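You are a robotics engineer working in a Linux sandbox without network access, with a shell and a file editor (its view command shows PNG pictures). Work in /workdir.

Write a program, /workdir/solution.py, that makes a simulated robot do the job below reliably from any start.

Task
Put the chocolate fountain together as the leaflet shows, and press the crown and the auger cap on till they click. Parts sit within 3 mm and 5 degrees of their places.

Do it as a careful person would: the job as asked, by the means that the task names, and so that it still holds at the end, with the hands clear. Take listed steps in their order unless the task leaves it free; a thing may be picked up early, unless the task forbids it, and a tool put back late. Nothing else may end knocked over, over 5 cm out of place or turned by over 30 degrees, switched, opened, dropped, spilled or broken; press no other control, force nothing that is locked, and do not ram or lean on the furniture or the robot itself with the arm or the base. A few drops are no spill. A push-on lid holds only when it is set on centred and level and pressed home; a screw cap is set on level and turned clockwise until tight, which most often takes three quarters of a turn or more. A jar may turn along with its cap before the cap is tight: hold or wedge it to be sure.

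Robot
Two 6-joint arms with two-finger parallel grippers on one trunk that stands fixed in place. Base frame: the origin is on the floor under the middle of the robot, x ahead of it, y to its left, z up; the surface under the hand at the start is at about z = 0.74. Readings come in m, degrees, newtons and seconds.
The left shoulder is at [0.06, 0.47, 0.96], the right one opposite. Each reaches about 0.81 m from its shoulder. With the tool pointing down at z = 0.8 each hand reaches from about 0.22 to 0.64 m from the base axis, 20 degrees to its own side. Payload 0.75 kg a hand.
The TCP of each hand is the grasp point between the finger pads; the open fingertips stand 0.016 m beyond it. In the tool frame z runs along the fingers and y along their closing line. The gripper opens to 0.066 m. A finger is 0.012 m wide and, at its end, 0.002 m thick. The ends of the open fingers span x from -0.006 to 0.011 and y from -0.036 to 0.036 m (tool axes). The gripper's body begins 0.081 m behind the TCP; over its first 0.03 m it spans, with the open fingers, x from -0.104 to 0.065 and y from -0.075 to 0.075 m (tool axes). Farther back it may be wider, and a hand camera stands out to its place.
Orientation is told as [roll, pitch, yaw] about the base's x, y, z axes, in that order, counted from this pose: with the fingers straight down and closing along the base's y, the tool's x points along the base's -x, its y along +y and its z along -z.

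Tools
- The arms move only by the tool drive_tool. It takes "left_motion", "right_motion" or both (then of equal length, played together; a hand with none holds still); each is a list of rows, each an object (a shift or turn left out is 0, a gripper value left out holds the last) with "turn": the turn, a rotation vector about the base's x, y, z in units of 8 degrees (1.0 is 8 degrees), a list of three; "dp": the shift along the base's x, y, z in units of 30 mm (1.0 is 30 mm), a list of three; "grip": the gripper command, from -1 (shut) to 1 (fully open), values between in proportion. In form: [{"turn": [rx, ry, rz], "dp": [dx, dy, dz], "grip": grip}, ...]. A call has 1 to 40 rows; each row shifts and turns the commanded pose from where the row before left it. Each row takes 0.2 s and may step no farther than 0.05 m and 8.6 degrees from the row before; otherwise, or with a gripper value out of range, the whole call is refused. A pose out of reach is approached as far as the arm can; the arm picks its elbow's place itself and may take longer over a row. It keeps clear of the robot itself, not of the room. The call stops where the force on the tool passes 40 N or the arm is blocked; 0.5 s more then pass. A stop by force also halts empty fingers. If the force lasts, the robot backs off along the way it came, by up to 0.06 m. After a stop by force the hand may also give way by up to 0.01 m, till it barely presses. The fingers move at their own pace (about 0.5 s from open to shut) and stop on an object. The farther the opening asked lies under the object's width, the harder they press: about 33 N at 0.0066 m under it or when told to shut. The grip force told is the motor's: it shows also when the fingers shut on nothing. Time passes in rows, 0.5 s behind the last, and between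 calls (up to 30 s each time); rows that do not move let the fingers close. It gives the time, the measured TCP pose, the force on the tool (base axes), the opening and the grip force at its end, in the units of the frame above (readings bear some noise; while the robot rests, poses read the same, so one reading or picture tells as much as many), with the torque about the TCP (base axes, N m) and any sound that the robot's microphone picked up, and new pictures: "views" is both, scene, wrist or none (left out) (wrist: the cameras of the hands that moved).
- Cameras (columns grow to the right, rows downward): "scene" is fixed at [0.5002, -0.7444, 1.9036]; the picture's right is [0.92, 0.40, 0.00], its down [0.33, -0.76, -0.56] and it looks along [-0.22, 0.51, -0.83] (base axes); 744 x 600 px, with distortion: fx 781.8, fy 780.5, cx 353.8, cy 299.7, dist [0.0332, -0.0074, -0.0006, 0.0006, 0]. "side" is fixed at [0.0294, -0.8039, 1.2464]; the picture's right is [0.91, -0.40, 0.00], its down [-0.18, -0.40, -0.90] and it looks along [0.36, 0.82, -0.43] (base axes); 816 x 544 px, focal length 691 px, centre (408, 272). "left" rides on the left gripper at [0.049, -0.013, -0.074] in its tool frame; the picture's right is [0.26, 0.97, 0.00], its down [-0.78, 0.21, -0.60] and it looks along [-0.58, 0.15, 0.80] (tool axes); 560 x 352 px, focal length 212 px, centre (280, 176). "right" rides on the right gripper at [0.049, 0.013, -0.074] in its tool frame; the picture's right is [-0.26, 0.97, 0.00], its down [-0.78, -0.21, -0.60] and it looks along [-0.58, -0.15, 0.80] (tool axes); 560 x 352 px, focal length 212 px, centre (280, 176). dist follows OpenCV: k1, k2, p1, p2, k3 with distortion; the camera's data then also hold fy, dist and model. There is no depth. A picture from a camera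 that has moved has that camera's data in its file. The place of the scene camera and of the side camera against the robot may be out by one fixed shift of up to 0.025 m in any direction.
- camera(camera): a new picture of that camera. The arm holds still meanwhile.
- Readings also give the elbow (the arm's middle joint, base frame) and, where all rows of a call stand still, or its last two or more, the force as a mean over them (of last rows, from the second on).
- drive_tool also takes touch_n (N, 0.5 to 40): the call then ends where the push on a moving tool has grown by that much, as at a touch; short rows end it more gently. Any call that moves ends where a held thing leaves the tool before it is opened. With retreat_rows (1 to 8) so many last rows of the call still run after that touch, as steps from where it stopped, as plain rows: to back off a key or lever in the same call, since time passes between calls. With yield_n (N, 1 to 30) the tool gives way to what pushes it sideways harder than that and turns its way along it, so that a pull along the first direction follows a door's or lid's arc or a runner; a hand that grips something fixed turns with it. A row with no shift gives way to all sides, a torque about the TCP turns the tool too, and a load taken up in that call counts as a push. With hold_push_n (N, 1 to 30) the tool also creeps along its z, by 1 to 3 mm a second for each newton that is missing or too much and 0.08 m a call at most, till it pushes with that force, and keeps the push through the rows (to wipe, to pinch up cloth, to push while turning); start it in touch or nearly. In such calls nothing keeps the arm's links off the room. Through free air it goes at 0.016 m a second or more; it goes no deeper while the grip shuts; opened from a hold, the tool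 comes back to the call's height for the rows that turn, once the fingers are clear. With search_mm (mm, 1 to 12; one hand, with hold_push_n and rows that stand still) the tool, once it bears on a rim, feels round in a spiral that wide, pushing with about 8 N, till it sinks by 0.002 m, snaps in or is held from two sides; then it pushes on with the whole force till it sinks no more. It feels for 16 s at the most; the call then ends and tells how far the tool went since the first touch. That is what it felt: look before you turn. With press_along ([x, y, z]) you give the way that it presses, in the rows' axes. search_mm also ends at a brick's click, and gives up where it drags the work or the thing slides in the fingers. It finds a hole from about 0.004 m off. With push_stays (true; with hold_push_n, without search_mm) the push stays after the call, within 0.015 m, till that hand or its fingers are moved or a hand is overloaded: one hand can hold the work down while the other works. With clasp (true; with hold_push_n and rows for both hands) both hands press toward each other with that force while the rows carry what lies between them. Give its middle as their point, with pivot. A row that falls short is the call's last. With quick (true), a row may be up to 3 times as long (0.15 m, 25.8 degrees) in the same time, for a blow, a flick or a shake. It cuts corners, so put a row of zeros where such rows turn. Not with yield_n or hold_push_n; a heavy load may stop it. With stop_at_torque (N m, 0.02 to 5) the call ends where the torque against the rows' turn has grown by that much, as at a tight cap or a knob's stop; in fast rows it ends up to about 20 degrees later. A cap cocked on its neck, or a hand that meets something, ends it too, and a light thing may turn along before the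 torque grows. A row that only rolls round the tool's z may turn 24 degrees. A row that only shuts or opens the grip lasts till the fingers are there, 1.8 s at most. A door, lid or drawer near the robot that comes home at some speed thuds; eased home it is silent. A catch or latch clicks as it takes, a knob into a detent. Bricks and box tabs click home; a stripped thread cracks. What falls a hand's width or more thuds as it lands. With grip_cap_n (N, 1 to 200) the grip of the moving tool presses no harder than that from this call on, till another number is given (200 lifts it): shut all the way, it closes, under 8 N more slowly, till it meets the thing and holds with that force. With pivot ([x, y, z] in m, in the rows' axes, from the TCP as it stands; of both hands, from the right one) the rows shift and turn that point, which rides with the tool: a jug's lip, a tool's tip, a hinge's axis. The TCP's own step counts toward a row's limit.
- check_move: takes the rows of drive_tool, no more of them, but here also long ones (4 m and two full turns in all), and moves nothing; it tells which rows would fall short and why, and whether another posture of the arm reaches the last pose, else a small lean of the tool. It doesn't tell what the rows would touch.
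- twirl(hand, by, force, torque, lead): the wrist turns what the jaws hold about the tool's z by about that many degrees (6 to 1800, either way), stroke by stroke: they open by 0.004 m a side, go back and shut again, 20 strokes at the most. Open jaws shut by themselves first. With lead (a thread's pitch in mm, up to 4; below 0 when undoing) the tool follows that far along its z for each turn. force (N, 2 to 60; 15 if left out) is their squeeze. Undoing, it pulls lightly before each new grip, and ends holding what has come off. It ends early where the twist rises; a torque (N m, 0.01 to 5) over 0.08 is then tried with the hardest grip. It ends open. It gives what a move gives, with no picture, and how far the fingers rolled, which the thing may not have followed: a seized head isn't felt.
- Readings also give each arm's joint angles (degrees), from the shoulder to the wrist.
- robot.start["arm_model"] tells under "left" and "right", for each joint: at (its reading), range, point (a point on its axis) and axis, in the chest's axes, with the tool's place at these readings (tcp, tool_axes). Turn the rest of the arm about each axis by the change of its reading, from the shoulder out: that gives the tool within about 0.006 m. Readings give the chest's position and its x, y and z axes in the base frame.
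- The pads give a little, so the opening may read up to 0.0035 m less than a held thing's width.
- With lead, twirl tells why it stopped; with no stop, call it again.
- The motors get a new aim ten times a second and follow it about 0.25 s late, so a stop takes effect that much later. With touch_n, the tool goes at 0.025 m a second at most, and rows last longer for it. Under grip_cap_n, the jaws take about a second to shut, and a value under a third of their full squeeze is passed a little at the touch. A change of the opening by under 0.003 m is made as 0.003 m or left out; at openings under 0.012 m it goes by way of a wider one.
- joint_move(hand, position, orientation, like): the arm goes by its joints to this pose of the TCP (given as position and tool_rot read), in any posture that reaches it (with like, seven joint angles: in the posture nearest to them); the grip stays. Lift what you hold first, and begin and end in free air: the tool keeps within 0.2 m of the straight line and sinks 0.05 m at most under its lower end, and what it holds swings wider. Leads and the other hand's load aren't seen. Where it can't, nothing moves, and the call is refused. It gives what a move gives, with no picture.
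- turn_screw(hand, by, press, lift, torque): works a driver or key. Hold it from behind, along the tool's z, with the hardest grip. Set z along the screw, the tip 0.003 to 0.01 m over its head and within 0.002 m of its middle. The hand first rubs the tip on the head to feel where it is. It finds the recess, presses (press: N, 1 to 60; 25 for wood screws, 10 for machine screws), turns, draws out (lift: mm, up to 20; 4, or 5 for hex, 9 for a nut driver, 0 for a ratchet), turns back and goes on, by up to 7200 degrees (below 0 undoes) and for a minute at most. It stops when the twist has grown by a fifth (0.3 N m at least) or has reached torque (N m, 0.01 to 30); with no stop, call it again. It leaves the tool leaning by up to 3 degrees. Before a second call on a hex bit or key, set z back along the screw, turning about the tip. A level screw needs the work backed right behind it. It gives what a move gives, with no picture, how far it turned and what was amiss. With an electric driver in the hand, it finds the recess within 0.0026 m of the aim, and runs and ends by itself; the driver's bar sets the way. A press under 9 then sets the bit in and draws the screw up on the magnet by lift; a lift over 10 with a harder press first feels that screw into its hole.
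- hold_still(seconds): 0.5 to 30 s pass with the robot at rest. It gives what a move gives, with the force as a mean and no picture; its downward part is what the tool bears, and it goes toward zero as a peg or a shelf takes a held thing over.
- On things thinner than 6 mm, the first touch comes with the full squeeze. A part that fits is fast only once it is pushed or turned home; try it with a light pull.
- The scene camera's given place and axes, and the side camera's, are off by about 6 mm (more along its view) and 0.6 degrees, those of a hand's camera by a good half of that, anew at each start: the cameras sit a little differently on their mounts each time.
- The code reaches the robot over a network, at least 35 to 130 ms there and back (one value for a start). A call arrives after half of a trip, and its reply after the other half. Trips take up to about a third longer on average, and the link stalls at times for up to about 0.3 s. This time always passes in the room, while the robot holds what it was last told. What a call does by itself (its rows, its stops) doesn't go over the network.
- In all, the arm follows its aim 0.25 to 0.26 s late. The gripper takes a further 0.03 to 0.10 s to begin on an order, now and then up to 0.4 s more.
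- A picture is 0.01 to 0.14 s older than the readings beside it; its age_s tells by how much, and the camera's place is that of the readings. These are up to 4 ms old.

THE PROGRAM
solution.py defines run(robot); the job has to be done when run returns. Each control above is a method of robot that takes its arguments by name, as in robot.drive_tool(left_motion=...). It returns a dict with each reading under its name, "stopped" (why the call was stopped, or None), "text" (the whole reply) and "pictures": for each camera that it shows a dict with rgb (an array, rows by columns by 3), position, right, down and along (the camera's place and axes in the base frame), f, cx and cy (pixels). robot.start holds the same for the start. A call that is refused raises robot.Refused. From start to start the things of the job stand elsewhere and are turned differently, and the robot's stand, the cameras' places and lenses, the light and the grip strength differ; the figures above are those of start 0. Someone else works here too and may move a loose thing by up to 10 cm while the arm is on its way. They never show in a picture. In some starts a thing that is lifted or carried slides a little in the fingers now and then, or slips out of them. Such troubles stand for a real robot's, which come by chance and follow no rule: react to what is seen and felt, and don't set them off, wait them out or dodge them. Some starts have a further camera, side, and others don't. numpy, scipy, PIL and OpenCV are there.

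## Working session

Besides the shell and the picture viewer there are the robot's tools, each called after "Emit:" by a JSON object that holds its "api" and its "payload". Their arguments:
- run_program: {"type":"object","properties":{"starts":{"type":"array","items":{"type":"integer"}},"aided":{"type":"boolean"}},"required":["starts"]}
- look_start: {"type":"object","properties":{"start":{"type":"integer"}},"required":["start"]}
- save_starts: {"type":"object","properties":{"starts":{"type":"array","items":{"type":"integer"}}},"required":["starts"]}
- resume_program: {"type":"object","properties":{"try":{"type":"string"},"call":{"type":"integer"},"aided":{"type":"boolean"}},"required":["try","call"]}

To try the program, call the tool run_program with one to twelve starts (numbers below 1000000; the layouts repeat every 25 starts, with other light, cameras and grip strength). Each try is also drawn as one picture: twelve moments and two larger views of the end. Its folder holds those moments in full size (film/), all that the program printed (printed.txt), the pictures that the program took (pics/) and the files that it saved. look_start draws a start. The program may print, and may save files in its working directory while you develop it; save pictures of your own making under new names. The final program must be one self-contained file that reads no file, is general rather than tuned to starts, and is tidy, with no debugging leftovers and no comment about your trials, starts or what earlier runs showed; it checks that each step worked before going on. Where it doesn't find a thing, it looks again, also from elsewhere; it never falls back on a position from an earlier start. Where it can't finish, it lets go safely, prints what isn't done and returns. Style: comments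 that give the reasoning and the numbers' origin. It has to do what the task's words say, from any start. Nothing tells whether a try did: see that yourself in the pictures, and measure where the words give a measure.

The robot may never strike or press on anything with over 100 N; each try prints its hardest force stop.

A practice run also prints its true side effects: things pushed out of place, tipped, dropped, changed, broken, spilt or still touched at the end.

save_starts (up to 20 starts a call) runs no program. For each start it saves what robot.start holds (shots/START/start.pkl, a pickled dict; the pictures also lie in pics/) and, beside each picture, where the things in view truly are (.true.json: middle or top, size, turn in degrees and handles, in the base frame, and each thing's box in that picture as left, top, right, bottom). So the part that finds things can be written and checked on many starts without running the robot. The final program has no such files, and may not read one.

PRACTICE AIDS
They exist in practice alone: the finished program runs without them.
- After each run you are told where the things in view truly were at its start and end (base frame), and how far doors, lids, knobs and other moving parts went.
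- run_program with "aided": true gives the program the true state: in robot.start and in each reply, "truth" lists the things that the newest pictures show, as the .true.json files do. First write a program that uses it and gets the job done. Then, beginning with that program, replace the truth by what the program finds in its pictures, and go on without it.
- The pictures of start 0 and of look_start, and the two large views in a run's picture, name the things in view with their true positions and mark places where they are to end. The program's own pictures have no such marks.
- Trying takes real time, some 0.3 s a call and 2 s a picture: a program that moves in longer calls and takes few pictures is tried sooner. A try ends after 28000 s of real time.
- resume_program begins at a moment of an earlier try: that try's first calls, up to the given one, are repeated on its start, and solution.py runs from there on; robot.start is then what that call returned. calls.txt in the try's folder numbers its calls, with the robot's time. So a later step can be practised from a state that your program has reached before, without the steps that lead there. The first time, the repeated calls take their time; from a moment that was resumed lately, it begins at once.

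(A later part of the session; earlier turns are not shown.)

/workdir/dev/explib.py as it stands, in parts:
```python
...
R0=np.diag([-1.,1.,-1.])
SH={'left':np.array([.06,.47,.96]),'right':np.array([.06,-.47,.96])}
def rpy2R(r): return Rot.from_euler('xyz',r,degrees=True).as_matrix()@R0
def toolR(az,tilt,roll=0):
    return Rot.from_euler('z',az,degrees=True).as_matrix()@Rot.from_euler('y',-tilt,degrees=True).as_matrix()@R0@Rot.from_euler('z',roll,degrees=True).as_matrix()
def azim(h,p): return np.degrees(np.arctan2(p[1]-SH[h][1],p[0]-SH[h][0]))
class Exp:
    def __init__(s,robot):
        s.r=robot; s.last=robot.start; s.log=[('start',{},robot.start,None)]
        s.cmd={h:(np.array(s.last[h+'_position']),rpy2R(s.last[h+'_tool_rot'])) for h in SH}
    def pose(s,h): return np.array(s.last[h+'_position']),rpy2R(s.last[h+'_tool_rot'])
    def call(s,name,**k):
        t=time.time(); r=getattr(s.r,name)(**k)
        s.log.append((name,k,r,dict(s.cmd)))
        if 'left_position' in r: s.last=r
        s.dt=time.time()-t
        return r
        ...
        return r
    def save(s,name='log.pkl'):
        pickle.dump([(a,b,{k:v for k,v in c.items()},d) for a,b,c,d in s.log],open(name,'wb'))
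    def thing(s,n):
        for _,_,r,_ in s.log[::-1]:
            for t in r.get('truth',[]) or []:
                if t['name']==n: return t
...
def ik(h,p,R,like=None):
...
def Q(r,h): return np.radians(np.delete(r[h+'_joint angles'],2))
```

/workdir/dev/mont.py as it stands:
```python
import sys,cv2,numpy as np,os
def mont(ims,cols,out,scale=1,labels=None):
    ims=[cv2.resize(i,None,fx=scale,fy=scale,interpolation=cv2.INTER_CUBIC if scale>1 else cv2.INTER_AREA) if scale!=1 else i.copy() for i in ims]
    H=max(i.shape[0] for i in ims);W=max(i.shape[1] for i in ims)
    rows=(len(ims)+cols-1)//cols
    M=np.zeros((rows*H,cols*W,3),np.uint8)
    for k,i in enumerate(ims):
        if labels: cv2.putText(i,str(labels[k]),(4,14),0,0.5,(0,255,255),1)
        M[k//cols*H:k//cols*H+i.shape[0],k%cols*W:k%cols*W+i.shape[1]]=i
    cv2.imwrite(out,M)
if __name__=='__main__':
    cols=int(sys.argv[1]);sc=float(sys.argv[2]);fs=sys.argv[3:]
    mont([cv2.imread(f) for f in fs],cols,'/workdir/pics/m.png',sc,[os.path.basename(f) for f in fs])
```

```bash
cd /workdir; python3 - <<'E'
s=open('dev/explib.py').read()
s=s.replace("s.cmd={h:(np.array(s.last[h+'_position']),rpy2R(s.last[h+'_tool_rot'])) for h in SH}","s.cmd={h:(np.array(s.last[h+'_position']),R0.copy()) for h in SH}")
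s=s.replace("    def save(s,","""    def jmove(s,h,p,R,tag=''):
        q=np.degrees(ik(h,p,R)); rpy=Rot.from_matrix(R@R0.T).as_euler('xyz',degrees=True)
        r=s.call('joint_move',hand=h,position=list(map(float,p)),orientation=rpy.tolist(),like=np.insert(q,2,0).tolist())
        s.cmd[h]=(np.array(p,float),R)
        print(len(s.log)-1,tag,'jmove',h,'dq',np.round(np.degrees(Q(r,h))-q,2),'q',np.round(q,1),r['time_s'],r['stopped'] or '')
    def pmove(s,h,p,tilt,tag='',step=.03,still=1,grip=None,**k):
        '''in-plane move'''
        p0,Ra=s.cmd[h]; p=np.array(p,float); a0=azim(h,p0); u=np.array([np.cos(np.radians(a0)),np.sin(np.radians(a0)),0])
        t0=np.degrees(np.arctan2(Ra[:,2]@u,-Ra[2,2]))
        n=max(1,int(np.ceil(max(np.linalg.norm(p-p0)/step,abs(tilt-t0)/5,abs(azim(h,p)-a0)/5))))
        rows=[];pp,Rp=p0,Ra
        for i in range(1,n+1):
            pi=p0+(p-p0)*i/n; Ri=toolR(azim(h,pi),t0+(tilt-t0)*i/n)
            rows.append({'dp':((pi-pp)/.03).tolist(),'turn':(Rot.from_matrix(Ri@Rp.T).as_rotvec(degrees=True)/8).tolist()}); pp,Rp=pi,Ri
        if grip is not None: rows[0]['grip']=grip
        s.cmd[h]=(pp,Rp)
        r=s.call('drive_tool',**{h+'_motion':rows+[{'dp':[0,0,0]}]*still},**k)
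        q=ik(h,pp,Rp)
        print(len(s.log)-1,tag,h,np.round(p,3),tilt,'dp',np.round((s.pose(h)[0]-p)*1e3,1),'dq',np.round(np.degrees(Q(r,h)-q),1) if q is not None else None,'q5 %.0f'%r[h+'_joint angles'][5],'F',r[h+'_force'],'w',r[h+'_grip_width'],r[h+'_grasp_force'],r['stopped'] or '',[r[x] for x in r if 'reach' in x or 'sound' in x or 'hear' in x] or '')
        return r
    def save(s,""")
open('dev/explib.py','w').write(s)
E
cat > dev/e2.py <<'E'
def run(robot):
    e=Exp(robot)
    try:
        T=lambda n:np.array(e.thing(n)['centre'])
        def U(h,c): a=np.radians(azim(h,c)); return np.array([np.cos(a),np.sin(a),0])
        for h,p in (('left',[.25,.27,1.08]),('right',[.3,-.3,1.05])):
            e.jmove(h,p,toolR(azim(h,p),0))
        # fingers
        for h,p in (('right',[.34,-.40,.83]),('left',[.26,.29,.82])):
            e.pmove(h,[p[0],p[1],1.0],-10)
            if h=='right':
                e.pmove(h,p,-10)
            for g in (1,.5,0,-.5,-1):
                e.pmove(h,e.cmd[h][0],-10,grip=g,still=4,views='wrist',tag='grip%s'%g)
            e.pmove(h,[p[0],p[1],1.05],0,grip=1)
        h='left'
        c=T('fountain tower'); u=U(h,c)
        e.pmove(h,c*[1,1,0]+[0,0,1.02]-.06*u,54)
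        for z,d,t in ((.95,.05,20),(.92,.04,45),(.88,.04,54),(.84,.04,54),(.84,.02,54)):
            e.pmove(h,c*[1,1,0]+[0,0,z]-d*u,t,views='wrist',tag='tower')
        e.pmove(h,c*[1,1,0]+[0,0,1.0]-.06*u,45)
        c=T('auger bearing'); u=U(h,c)
        e.pmove(h,c*[1,1,0]+[0,0,1.0]-.02*u,10)
        for z,d,t in ((.85,.0,10),(.79,.0,10),(.775,.0,25)):
            e.pmove(h,c*[1,1,0]+[0,0,z]-d*u,t,views='wrist',tag='bearing')
        e.pmove(h,c*[1,1,0]+[0,0,1.0]-.02*u,30)
        c=T('fountain auger'); u=U(h,c)
        e.pmove(h,c*[1,1,0]+[0,0,1.0]-.05*u,45)
        for z,d,t in ((.94,.02,30),(.91,.01,54),(.87,.03,54),(.83,.03,54),(.80,.025,45)):
            e.pmove(h,c*[1,1,0]+[0,0,z]-d*u,t,views='wrist',tag='auger')
        e.pmove(h,c*[1,1,0]+[0,0,1.0]-.06*u,45)
        c=T('small tier'); u=U(h,c)
        e.pmove(h,c*[1,1,0]+[0,0,1.0]-.04*u,30)
        for z,d,t in ((.82,.02,20),(.79,.03,45)):
            e.pmove(h,c*[1,1,0]+[0,0,z]-d*u,t,views='wrist',tag='small')
        e.pmove(h,[.28,.2,1.05],45)
        h='right'
        c=T('fountain base'); u=U(h,c)
        e.pmove(h,c*[1,1,0]+[0,0,1.0]-.1*u,30)
        for z,d,t in ((.95,.03,20),(.90,.02,20),(.87,.02,30),(.87,.05,50),(.87,.12,54),(.83,.12,54)):
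            e.pmove(h,c*[1,1,0]+[0,0,z]-d*u,t,views='wrist',tag='base')
        e.pmove(h,c*[1,1,0]+[0,0,1.0]-.12*u,54)
        for n,vs in (('large tier',((.83,.03,20),(.80,.06,45))),('fountain crown',((.80,.01,10),(.775,.02,45))),('auger cap',((.79,0,10),(.775,.0,45)))):
            c=T(n); u=U(h,c)
            e.pmove(h,c*[1,1,0]+[0,0,.9]-.04*u,30)
            for z,d,t in vs: e.pmove(h,c*[1,1,0]+[0,0,z]-d*u,t,views='wrist',tag=n)
            e.pmove(h,c*[1,1,0]+[0,0,.9]-.04*u,30)
        # each other
        e.pmove('right',[.3,-.1,1.1],45)
        for t,z in ((54,1.08),(0,1.03),(90,1.1)):
            e.pmove('left',[.33,.04,z],t)
            e.pmove('right',[.27,-.07,1.1],54,views='wrist',tag='other')
        e.call('camera',camera='scene');e.call('camera',camera='side')
    finally:
        e.save()
E
cat dev/explib.py dev/e2.py > solution.py
```

```text
(no output)
```

Emit:
{"api": "run_program", "payload": {"starts": [2], "aided": true}}

```text
start 2: the program ran to its end; ended at 121 s after 69 calls; force stops 0; side effects: none; picture: runs/005_start2/film.png
truly, at the start (base frame, m): fountain base middle [0.385, 0.0, 0.791], turned -90.0 degrees; auger bearing middle [0.43, 0.258, 0.744], turned 86.0 degrees; fountain auger middle [0.388, 0.139, 0.829], turned -92.0 degrees; fountain tower middle [0.357, 0.376, 0.824], turned 171.0 degrees; large tier middle [0.409, -0.182, 0.755], turned -87.0 degrees; tier spacer middle [0.259, -0.042, 0.746], turned -67.0 degrees; medium tier middle [0.264, -0.263, 0.755], turned -112.0 degrees; tier spacer middle [0.253, -0.14, 0.746], turned -48.0 degrees; small tier middle [0.303, 0.203, 0.755], turned 14.0 degrees; fountain crown middle [0.432, -0.315, 0.751], turned 41.0 degrees; auger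 cap middle [0.331, -0.413, 0.75], turned 176.0 degrees; leaflet middle [0.595, -0.22, 0.873], turned -90.0 degrees; carousel post middle [0.464, -0.501, 0.819], turned -90.0 degrees; leaflet middle [0.576, 0.215, 0.873], turned 90.0 degrees; carousel spindle middle [0.464, -0.57, 0.832], turned -90.0 degrees; carousel candle middle [0.516, -0.501, 0.778], turned -90.0 degrees
truly, at the end (base frame, m): fountain base middle [0.385, 0.0, 0.791], turned -90.0 degrees; auger bearing middle [0.43, 0.258, 0.744], turned 86.0 degrees; fountain auger middle [0.388, 0.139, 0.829], turned -92.0 degrees; fountain tower middle [0.357, 0.376, 0.824], turned 171.0 degrees; large tier middle [0.409, -0.182, 0.755], turned -87.0 degrees; tier spacer middle [0.259, -0.042, 0.746], turned -67.0 degrees; medium tier middle [0.264, -0.263, 0.755], turned -112.0 degrees; tier spacer middle [0.253, -0.14, 0.746], turned -48.0 degrees; small tier middle [0.303, 0.203, 0.755], turned 14.0 degrees; fountain crown middle [0.432, -0.315, 0.751], turned 41.0 degrees; auger cap middle [0.331, -0.413, 0.75], turned 176.0 degrees; leaflet middle [0.576, 0.215, 0.873], turned 90.0 degrees; leaflet middle [0.595, -0.22, 0.873], turned -90.0 degrees
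6.2] dq [0.2 0.3 0.7 0.1 0.2 0.2] q5 22 F [-5.7, -3.8, -0.5] w 0.0654 0.1  
50 large tier right [ 0.386 -0.201  0.83 ] 20 dp [-5.5 -3.9 -5.3] dq [ 0.1  0.1  1.   0.1 -0.2 -0.3] q5 25 F [-5.9, -3.3, 2.1] w 0.0654 0.2  
51 large tier right [ 0.363 -0.22   0.8  ] 45 dp [-0.4 -0.4 -0.8] dq [ 0.1  0.1 -0.2  0.2  0.4  0.1] q5 -26 F [1.7, 0.7, 3.0] w 0.0654 0.0  
52  right [ 0.378 -0.207  0.9  ] 30 dp [ -5.7  -4.7 -14.2] dq [ 0.3  1.3  0.9 -1.1 -0.1  1.3] q5 22 F [0.3, -0.7, -5.1] w 0.0654 0.0  
53  right [ 0.395 -0.33   0.9  ] 30 dp [-2.4 -0.  -7.1] dq [ 0.2  1.   0.1 -0.3  0.2  0.3] q5 21 F [6.2, 2.8, -2.3] w 0.0654 0.0  
54 fountain crown right [ 0.423 -0.319  0.8  ] 10 dp [-6.5 -1.4 -4.3] dq [ 0.3  0.2  0.7 -0.3  0.   0.5] q5 32 F [-6.2, -3.5, 2.1] w 0.0654 0.1  
55 fountain crown right [ 0.414 -0.323  0.775] 45 dp [-0.1  1.2 -0.9] dq [ 0.2 -0.  -0.5  0.1  1.  -0.2] q5 -32 F [2.5, 1.9, 3.1] w 0.0654 0.1  
56  right [ 0.395 -0.33   0.9  ] 30 dp [ -6.5  -2.2 -11.5] dq [ 0.1  1.1  0.8  0.2 -0.1 -0.2] q5 20 F [0.4, -0.1, -5.5] w 0.0654 0.1  
57  right [ 0.292 -0.421  0.9  ] 30 dp [-1.4  2.7 -2.9] dq [ 1.1  0.7  0.1 -1.2 -0.3  1.9] q5 24 F [5.8, 2.0, -1.6] w 0.0654 0.0  
58 auger cap right [ 0.331 -0.413  0.79 ] 10 dp [-6.5  0.5 -1.6] dq [ 0.5 -0.1  0.6 -0.6  0.3  1. ] q5 19 F [-4.9, -0.9, 1.6] w 0.0654 0.0  
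59 auger cap right [ 0.331 -0.413  0.775] 45 dp [1.8 1.2 0.7] dq [ 0.5 -0.5 -0.5  0.6  1.1 -0.2] q5 -50 F [3.4, 0.4, 3.9] w 0.0654 0.0  
60  right [ 0.292 -0.421  0.9  ] 30 dp [-6.7 -0.7 -6.7] dq [ 0.7  0.3  0.8 -1.6  0.5  2.2] q5 25 F [0.8, -0.5, -6.6] w 0.0654 0.0  
61  right [ 0.3 -0.1  1.1] 45 dp [-1.7 -1.2 -9.8] dq [ 0.3  0.5  0.7 -0.6  0.2  0.8] q5 40 F [-2.9, -6.0, -3.0] w 0.0654 0.0  
62  left [0.33 0.04 1.08] 54 dp [ -1.4   3.8 -11. ] dq [-0.1  0.2  0.9 -0.2  0.5  0.2] q5 24 F [-3.6, 6.7, -2.1] w 0.066 0.0  
63 other right [ 0.27 -0.07  1.1 ] 54 dp [ -0.1   3.1 -11.4] dq [ 0.3  1.5 -0.3 -0.4  0.7  0.6] q5 27 F [3.0, 8.0, 1.6] w 0.0654 0.1  
64  left [0.33 0.04 1.03] 0 dp [-0.8  1.7 -7.3] dq [ 0.   0.5  0.6  0.   0.2 -0.1] q5 100 F [-7.4, 11.8, -5.4] w 0.066 0.0  
65 other right [ 0.27 -0.07  1.1 ] 54 dp [ -0.6   2.8 -11.6] dq [ 0.3  1.4 -0.2 -0.3  0.6  0.4] q5 27 F [3.0, 6.2, 0.2] w 0.0654 0.0  
66  left [0.33 0.04 1.1 ] 90 dp [-0.6 -0.2 -1.6] dq [ 0.2 -0.1 -0.1  0.6  1.1 -0.6] q5 -31 F [0.8, -1.0, 3.2] w 0.066 0.2  
67 other right [ 0.27 -0.07  1.1 ] 54 dp [ -0.5   2.4 -11.7] dq [ 0.3  1.4 -0.1 -0.3  0.5  0.4] q5 27 F [2.2, 4.0, 0.9] w 0.0654 0.0
```

```bash
cd /workdir; head -3 runs/005_start2/printed.txt; fs=$(ls runs/005_start2/pics/*t.png | grep -v 000_); echo $fs | wc -w; python3 dev/mont.py 4 0.85 $(echo $fs | cut -d' ' -f1,3,5,11-27); cp pics/m.png pics/m1.png;  python3 dev/mont.py 4 0.85 $(echo $fs | cut -d' ' -f28-)
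```

```text
1  jmove left dq [ 0.33  1.17 -0.14 -0.1   0.18  0.4 ] q [ 46.5 -15.8 102.9  -0.   92.8  -0. ] 1.8 
2  jmove right dq [ 0.29  1.33 -0.31 -0.1   0.27  0.3 ] q [ 35.3 -12.3 105.4   0.   86.9   0. ] 3.0 
3  right [ 0.34 -0.4   1.  ] -10 dp [-0.9  0.4 -0.9] dq [ 0.2  0.2 -0.  -0.   0.1 -0.2] q5 87 F [0.3, 0.8, 1.9] w 0.066 0.1  
40
```

View /workdir/pics/m1.png

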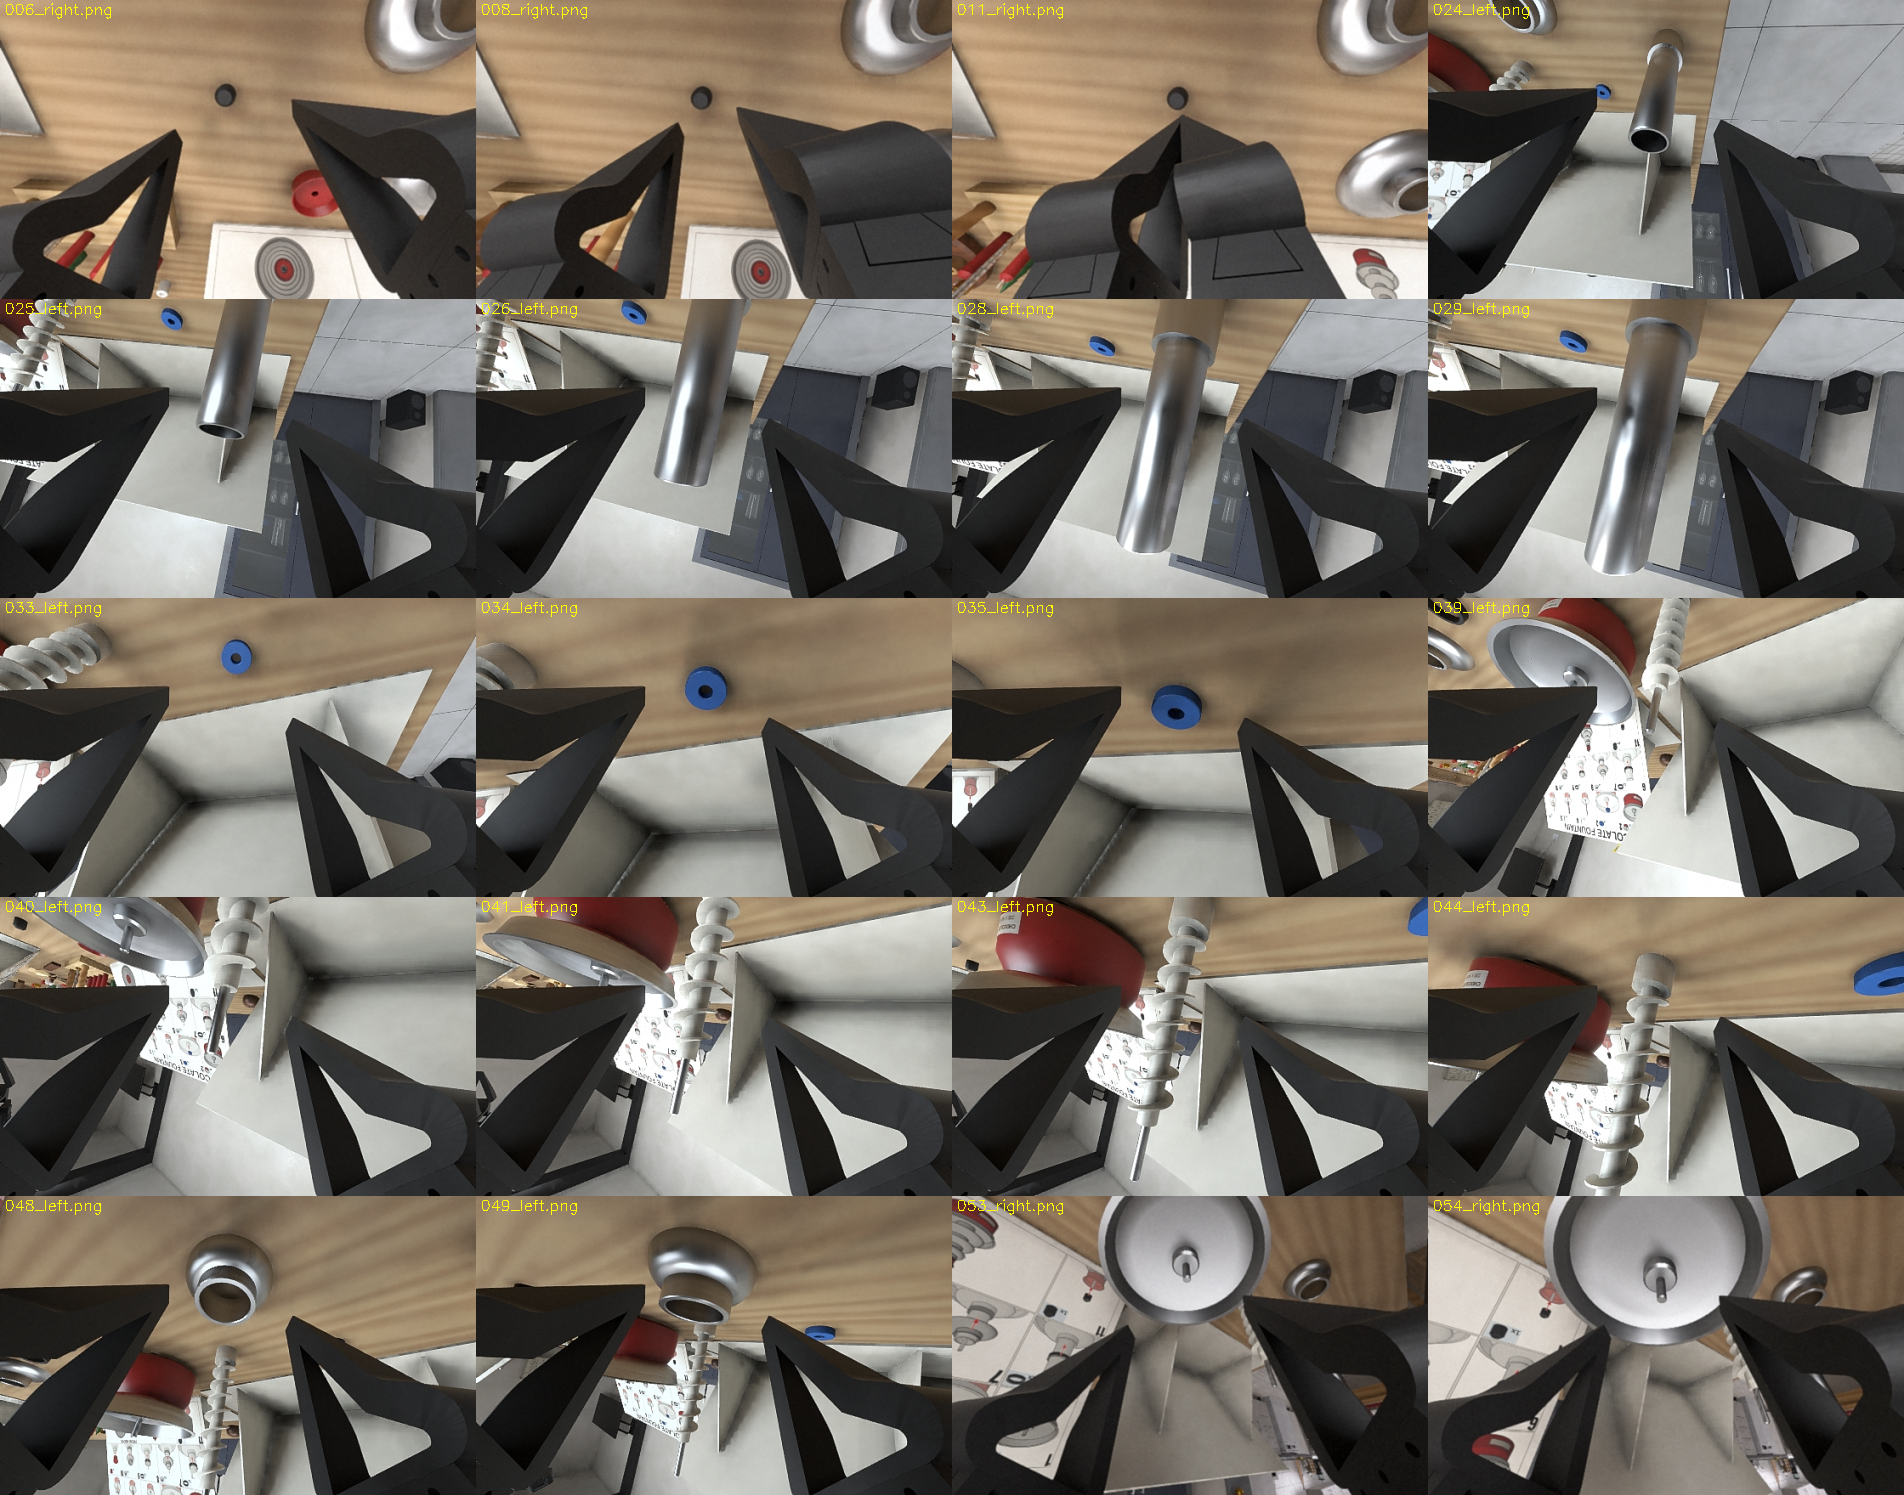

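View /workdir/pics/m.png

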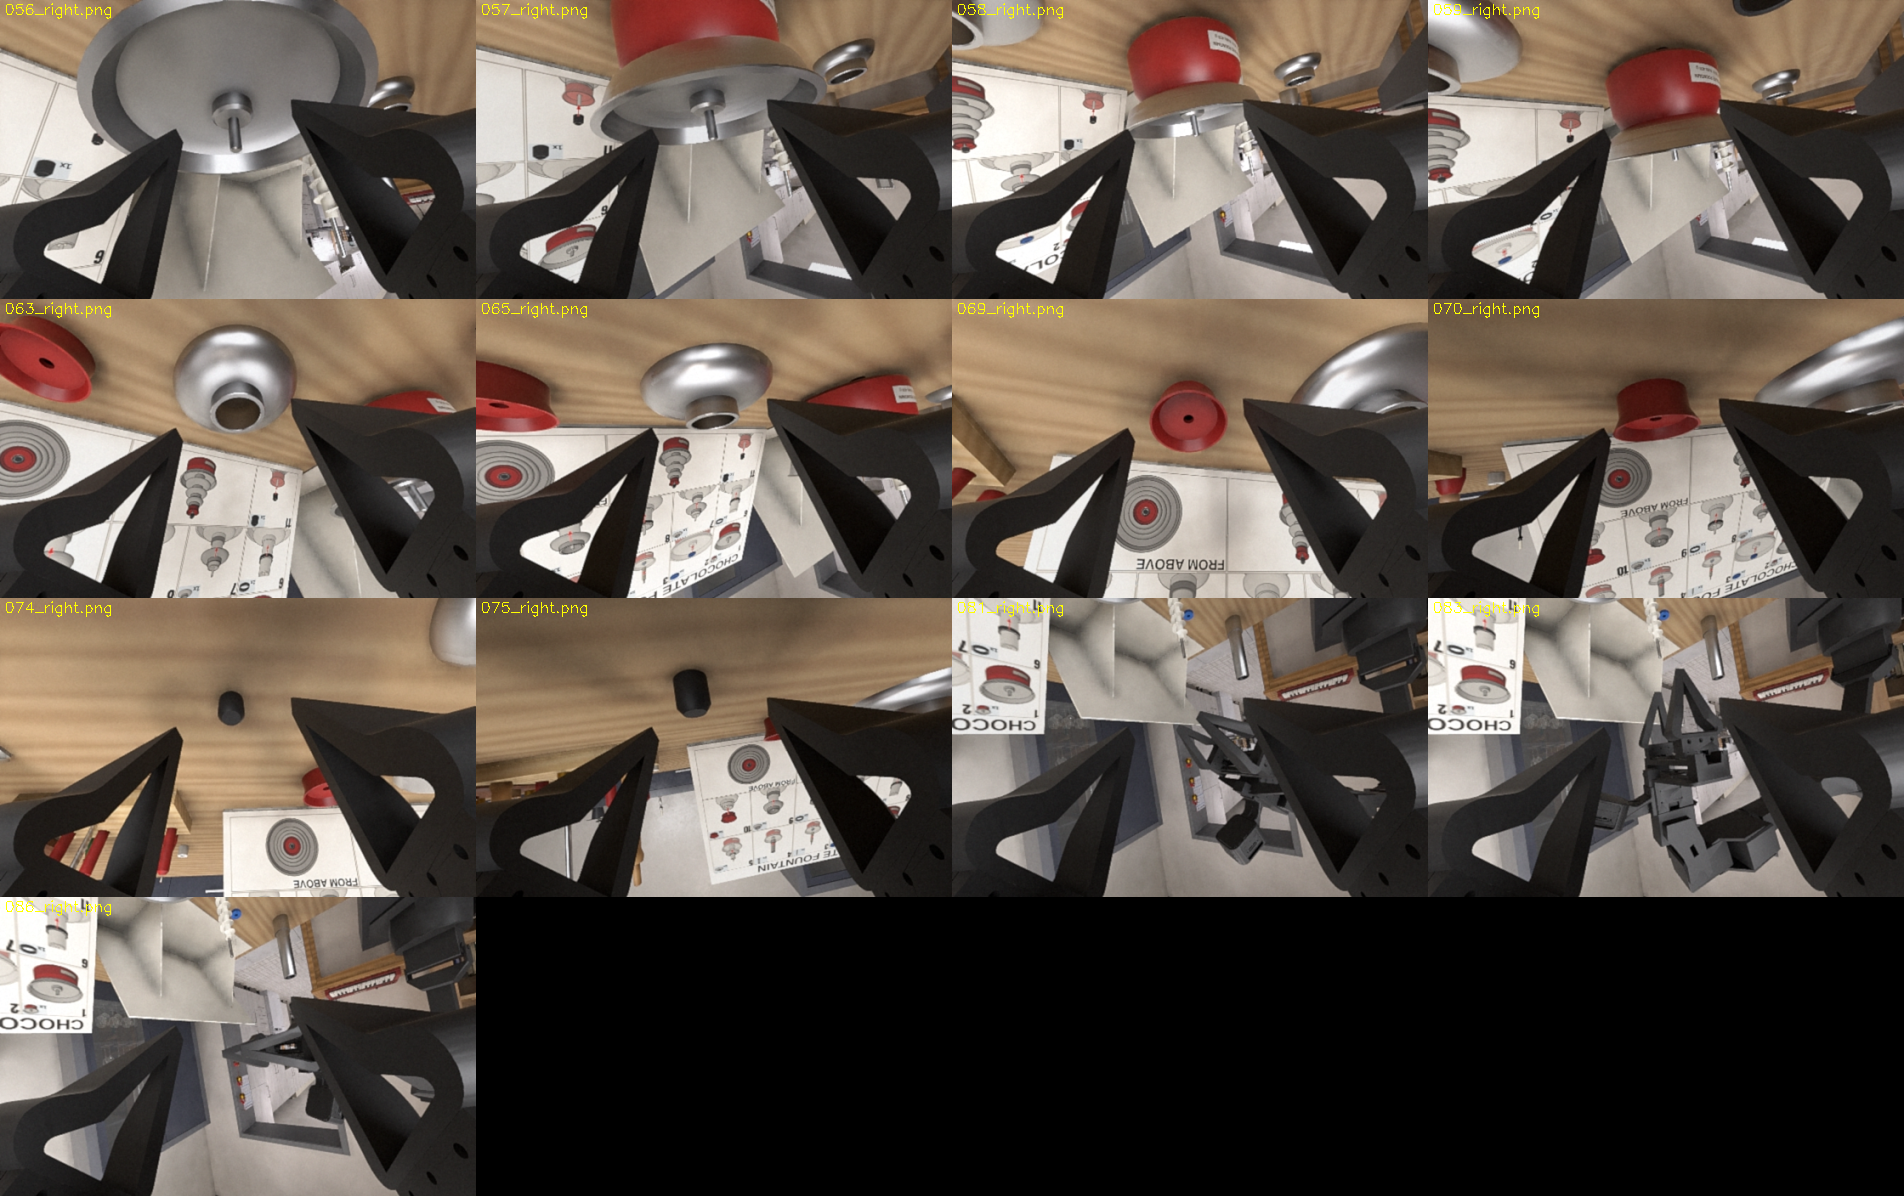

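```bash
cd /workdir; cat > dev/zoom.py <<'E'
import cv2,numpy as np
def zoom(im,x0,y0,x1,y1,s,gamma=1,grid=10,draw=None):
    c=im[y0:y1,x0:x1]
    if gamma!=1: c=(255*(c/255.)**gamma).astype(np.uint8)
    c=cv2.resize(c,None,fx=s,fy=s,interpolation=cv2.INTER_CUBIC)
    if grid:
        for x in range((x0//grid+1)*grid,x1,grid):
            X=int((x-x0+.5)*s); cv2.line(c,(X,0),(X,6),(0,255,255),1)
            if x%(2*grid)==0: cv2.putText(c,str(x),(X-12,18),0,.38,(0,255,255),1)
        for y in range((y0//grid+1)*grid,y1,grid):
            Y=int((y-y0+.5)*s); cv2.line(c,(0,Y),(6,Y),(0,255,255),1)
            if y%(2*grid)==0: cv2.putText(c,str(y),(8,Y+4),0,.38,(0,255,255),1)
    if draw is not None:
        for (u,v),col in draw:
            cv2.circle(c,(int(round((u-x0+.5)*s*4-2)),int(round((v-y0+.5)*s*4-2))),4,col,-1,cv2.LINE_AA,2)
    return c
E
python3 - <<'E'
import sys; sys.path.insert(0,'dev')
from zoom import *
a=cv2.imread('runs/005_start2/pics/035_left.png')
b=cv2.imread('runs/004_start0/pics/078_right.png')
cv2.imwrite('pics/m.png',np.vstack([zoom(a,0,90,560,352,3,.5),zoom(b,0,90,560,352,3,.5)]))
E
```

```text
(no output)
```

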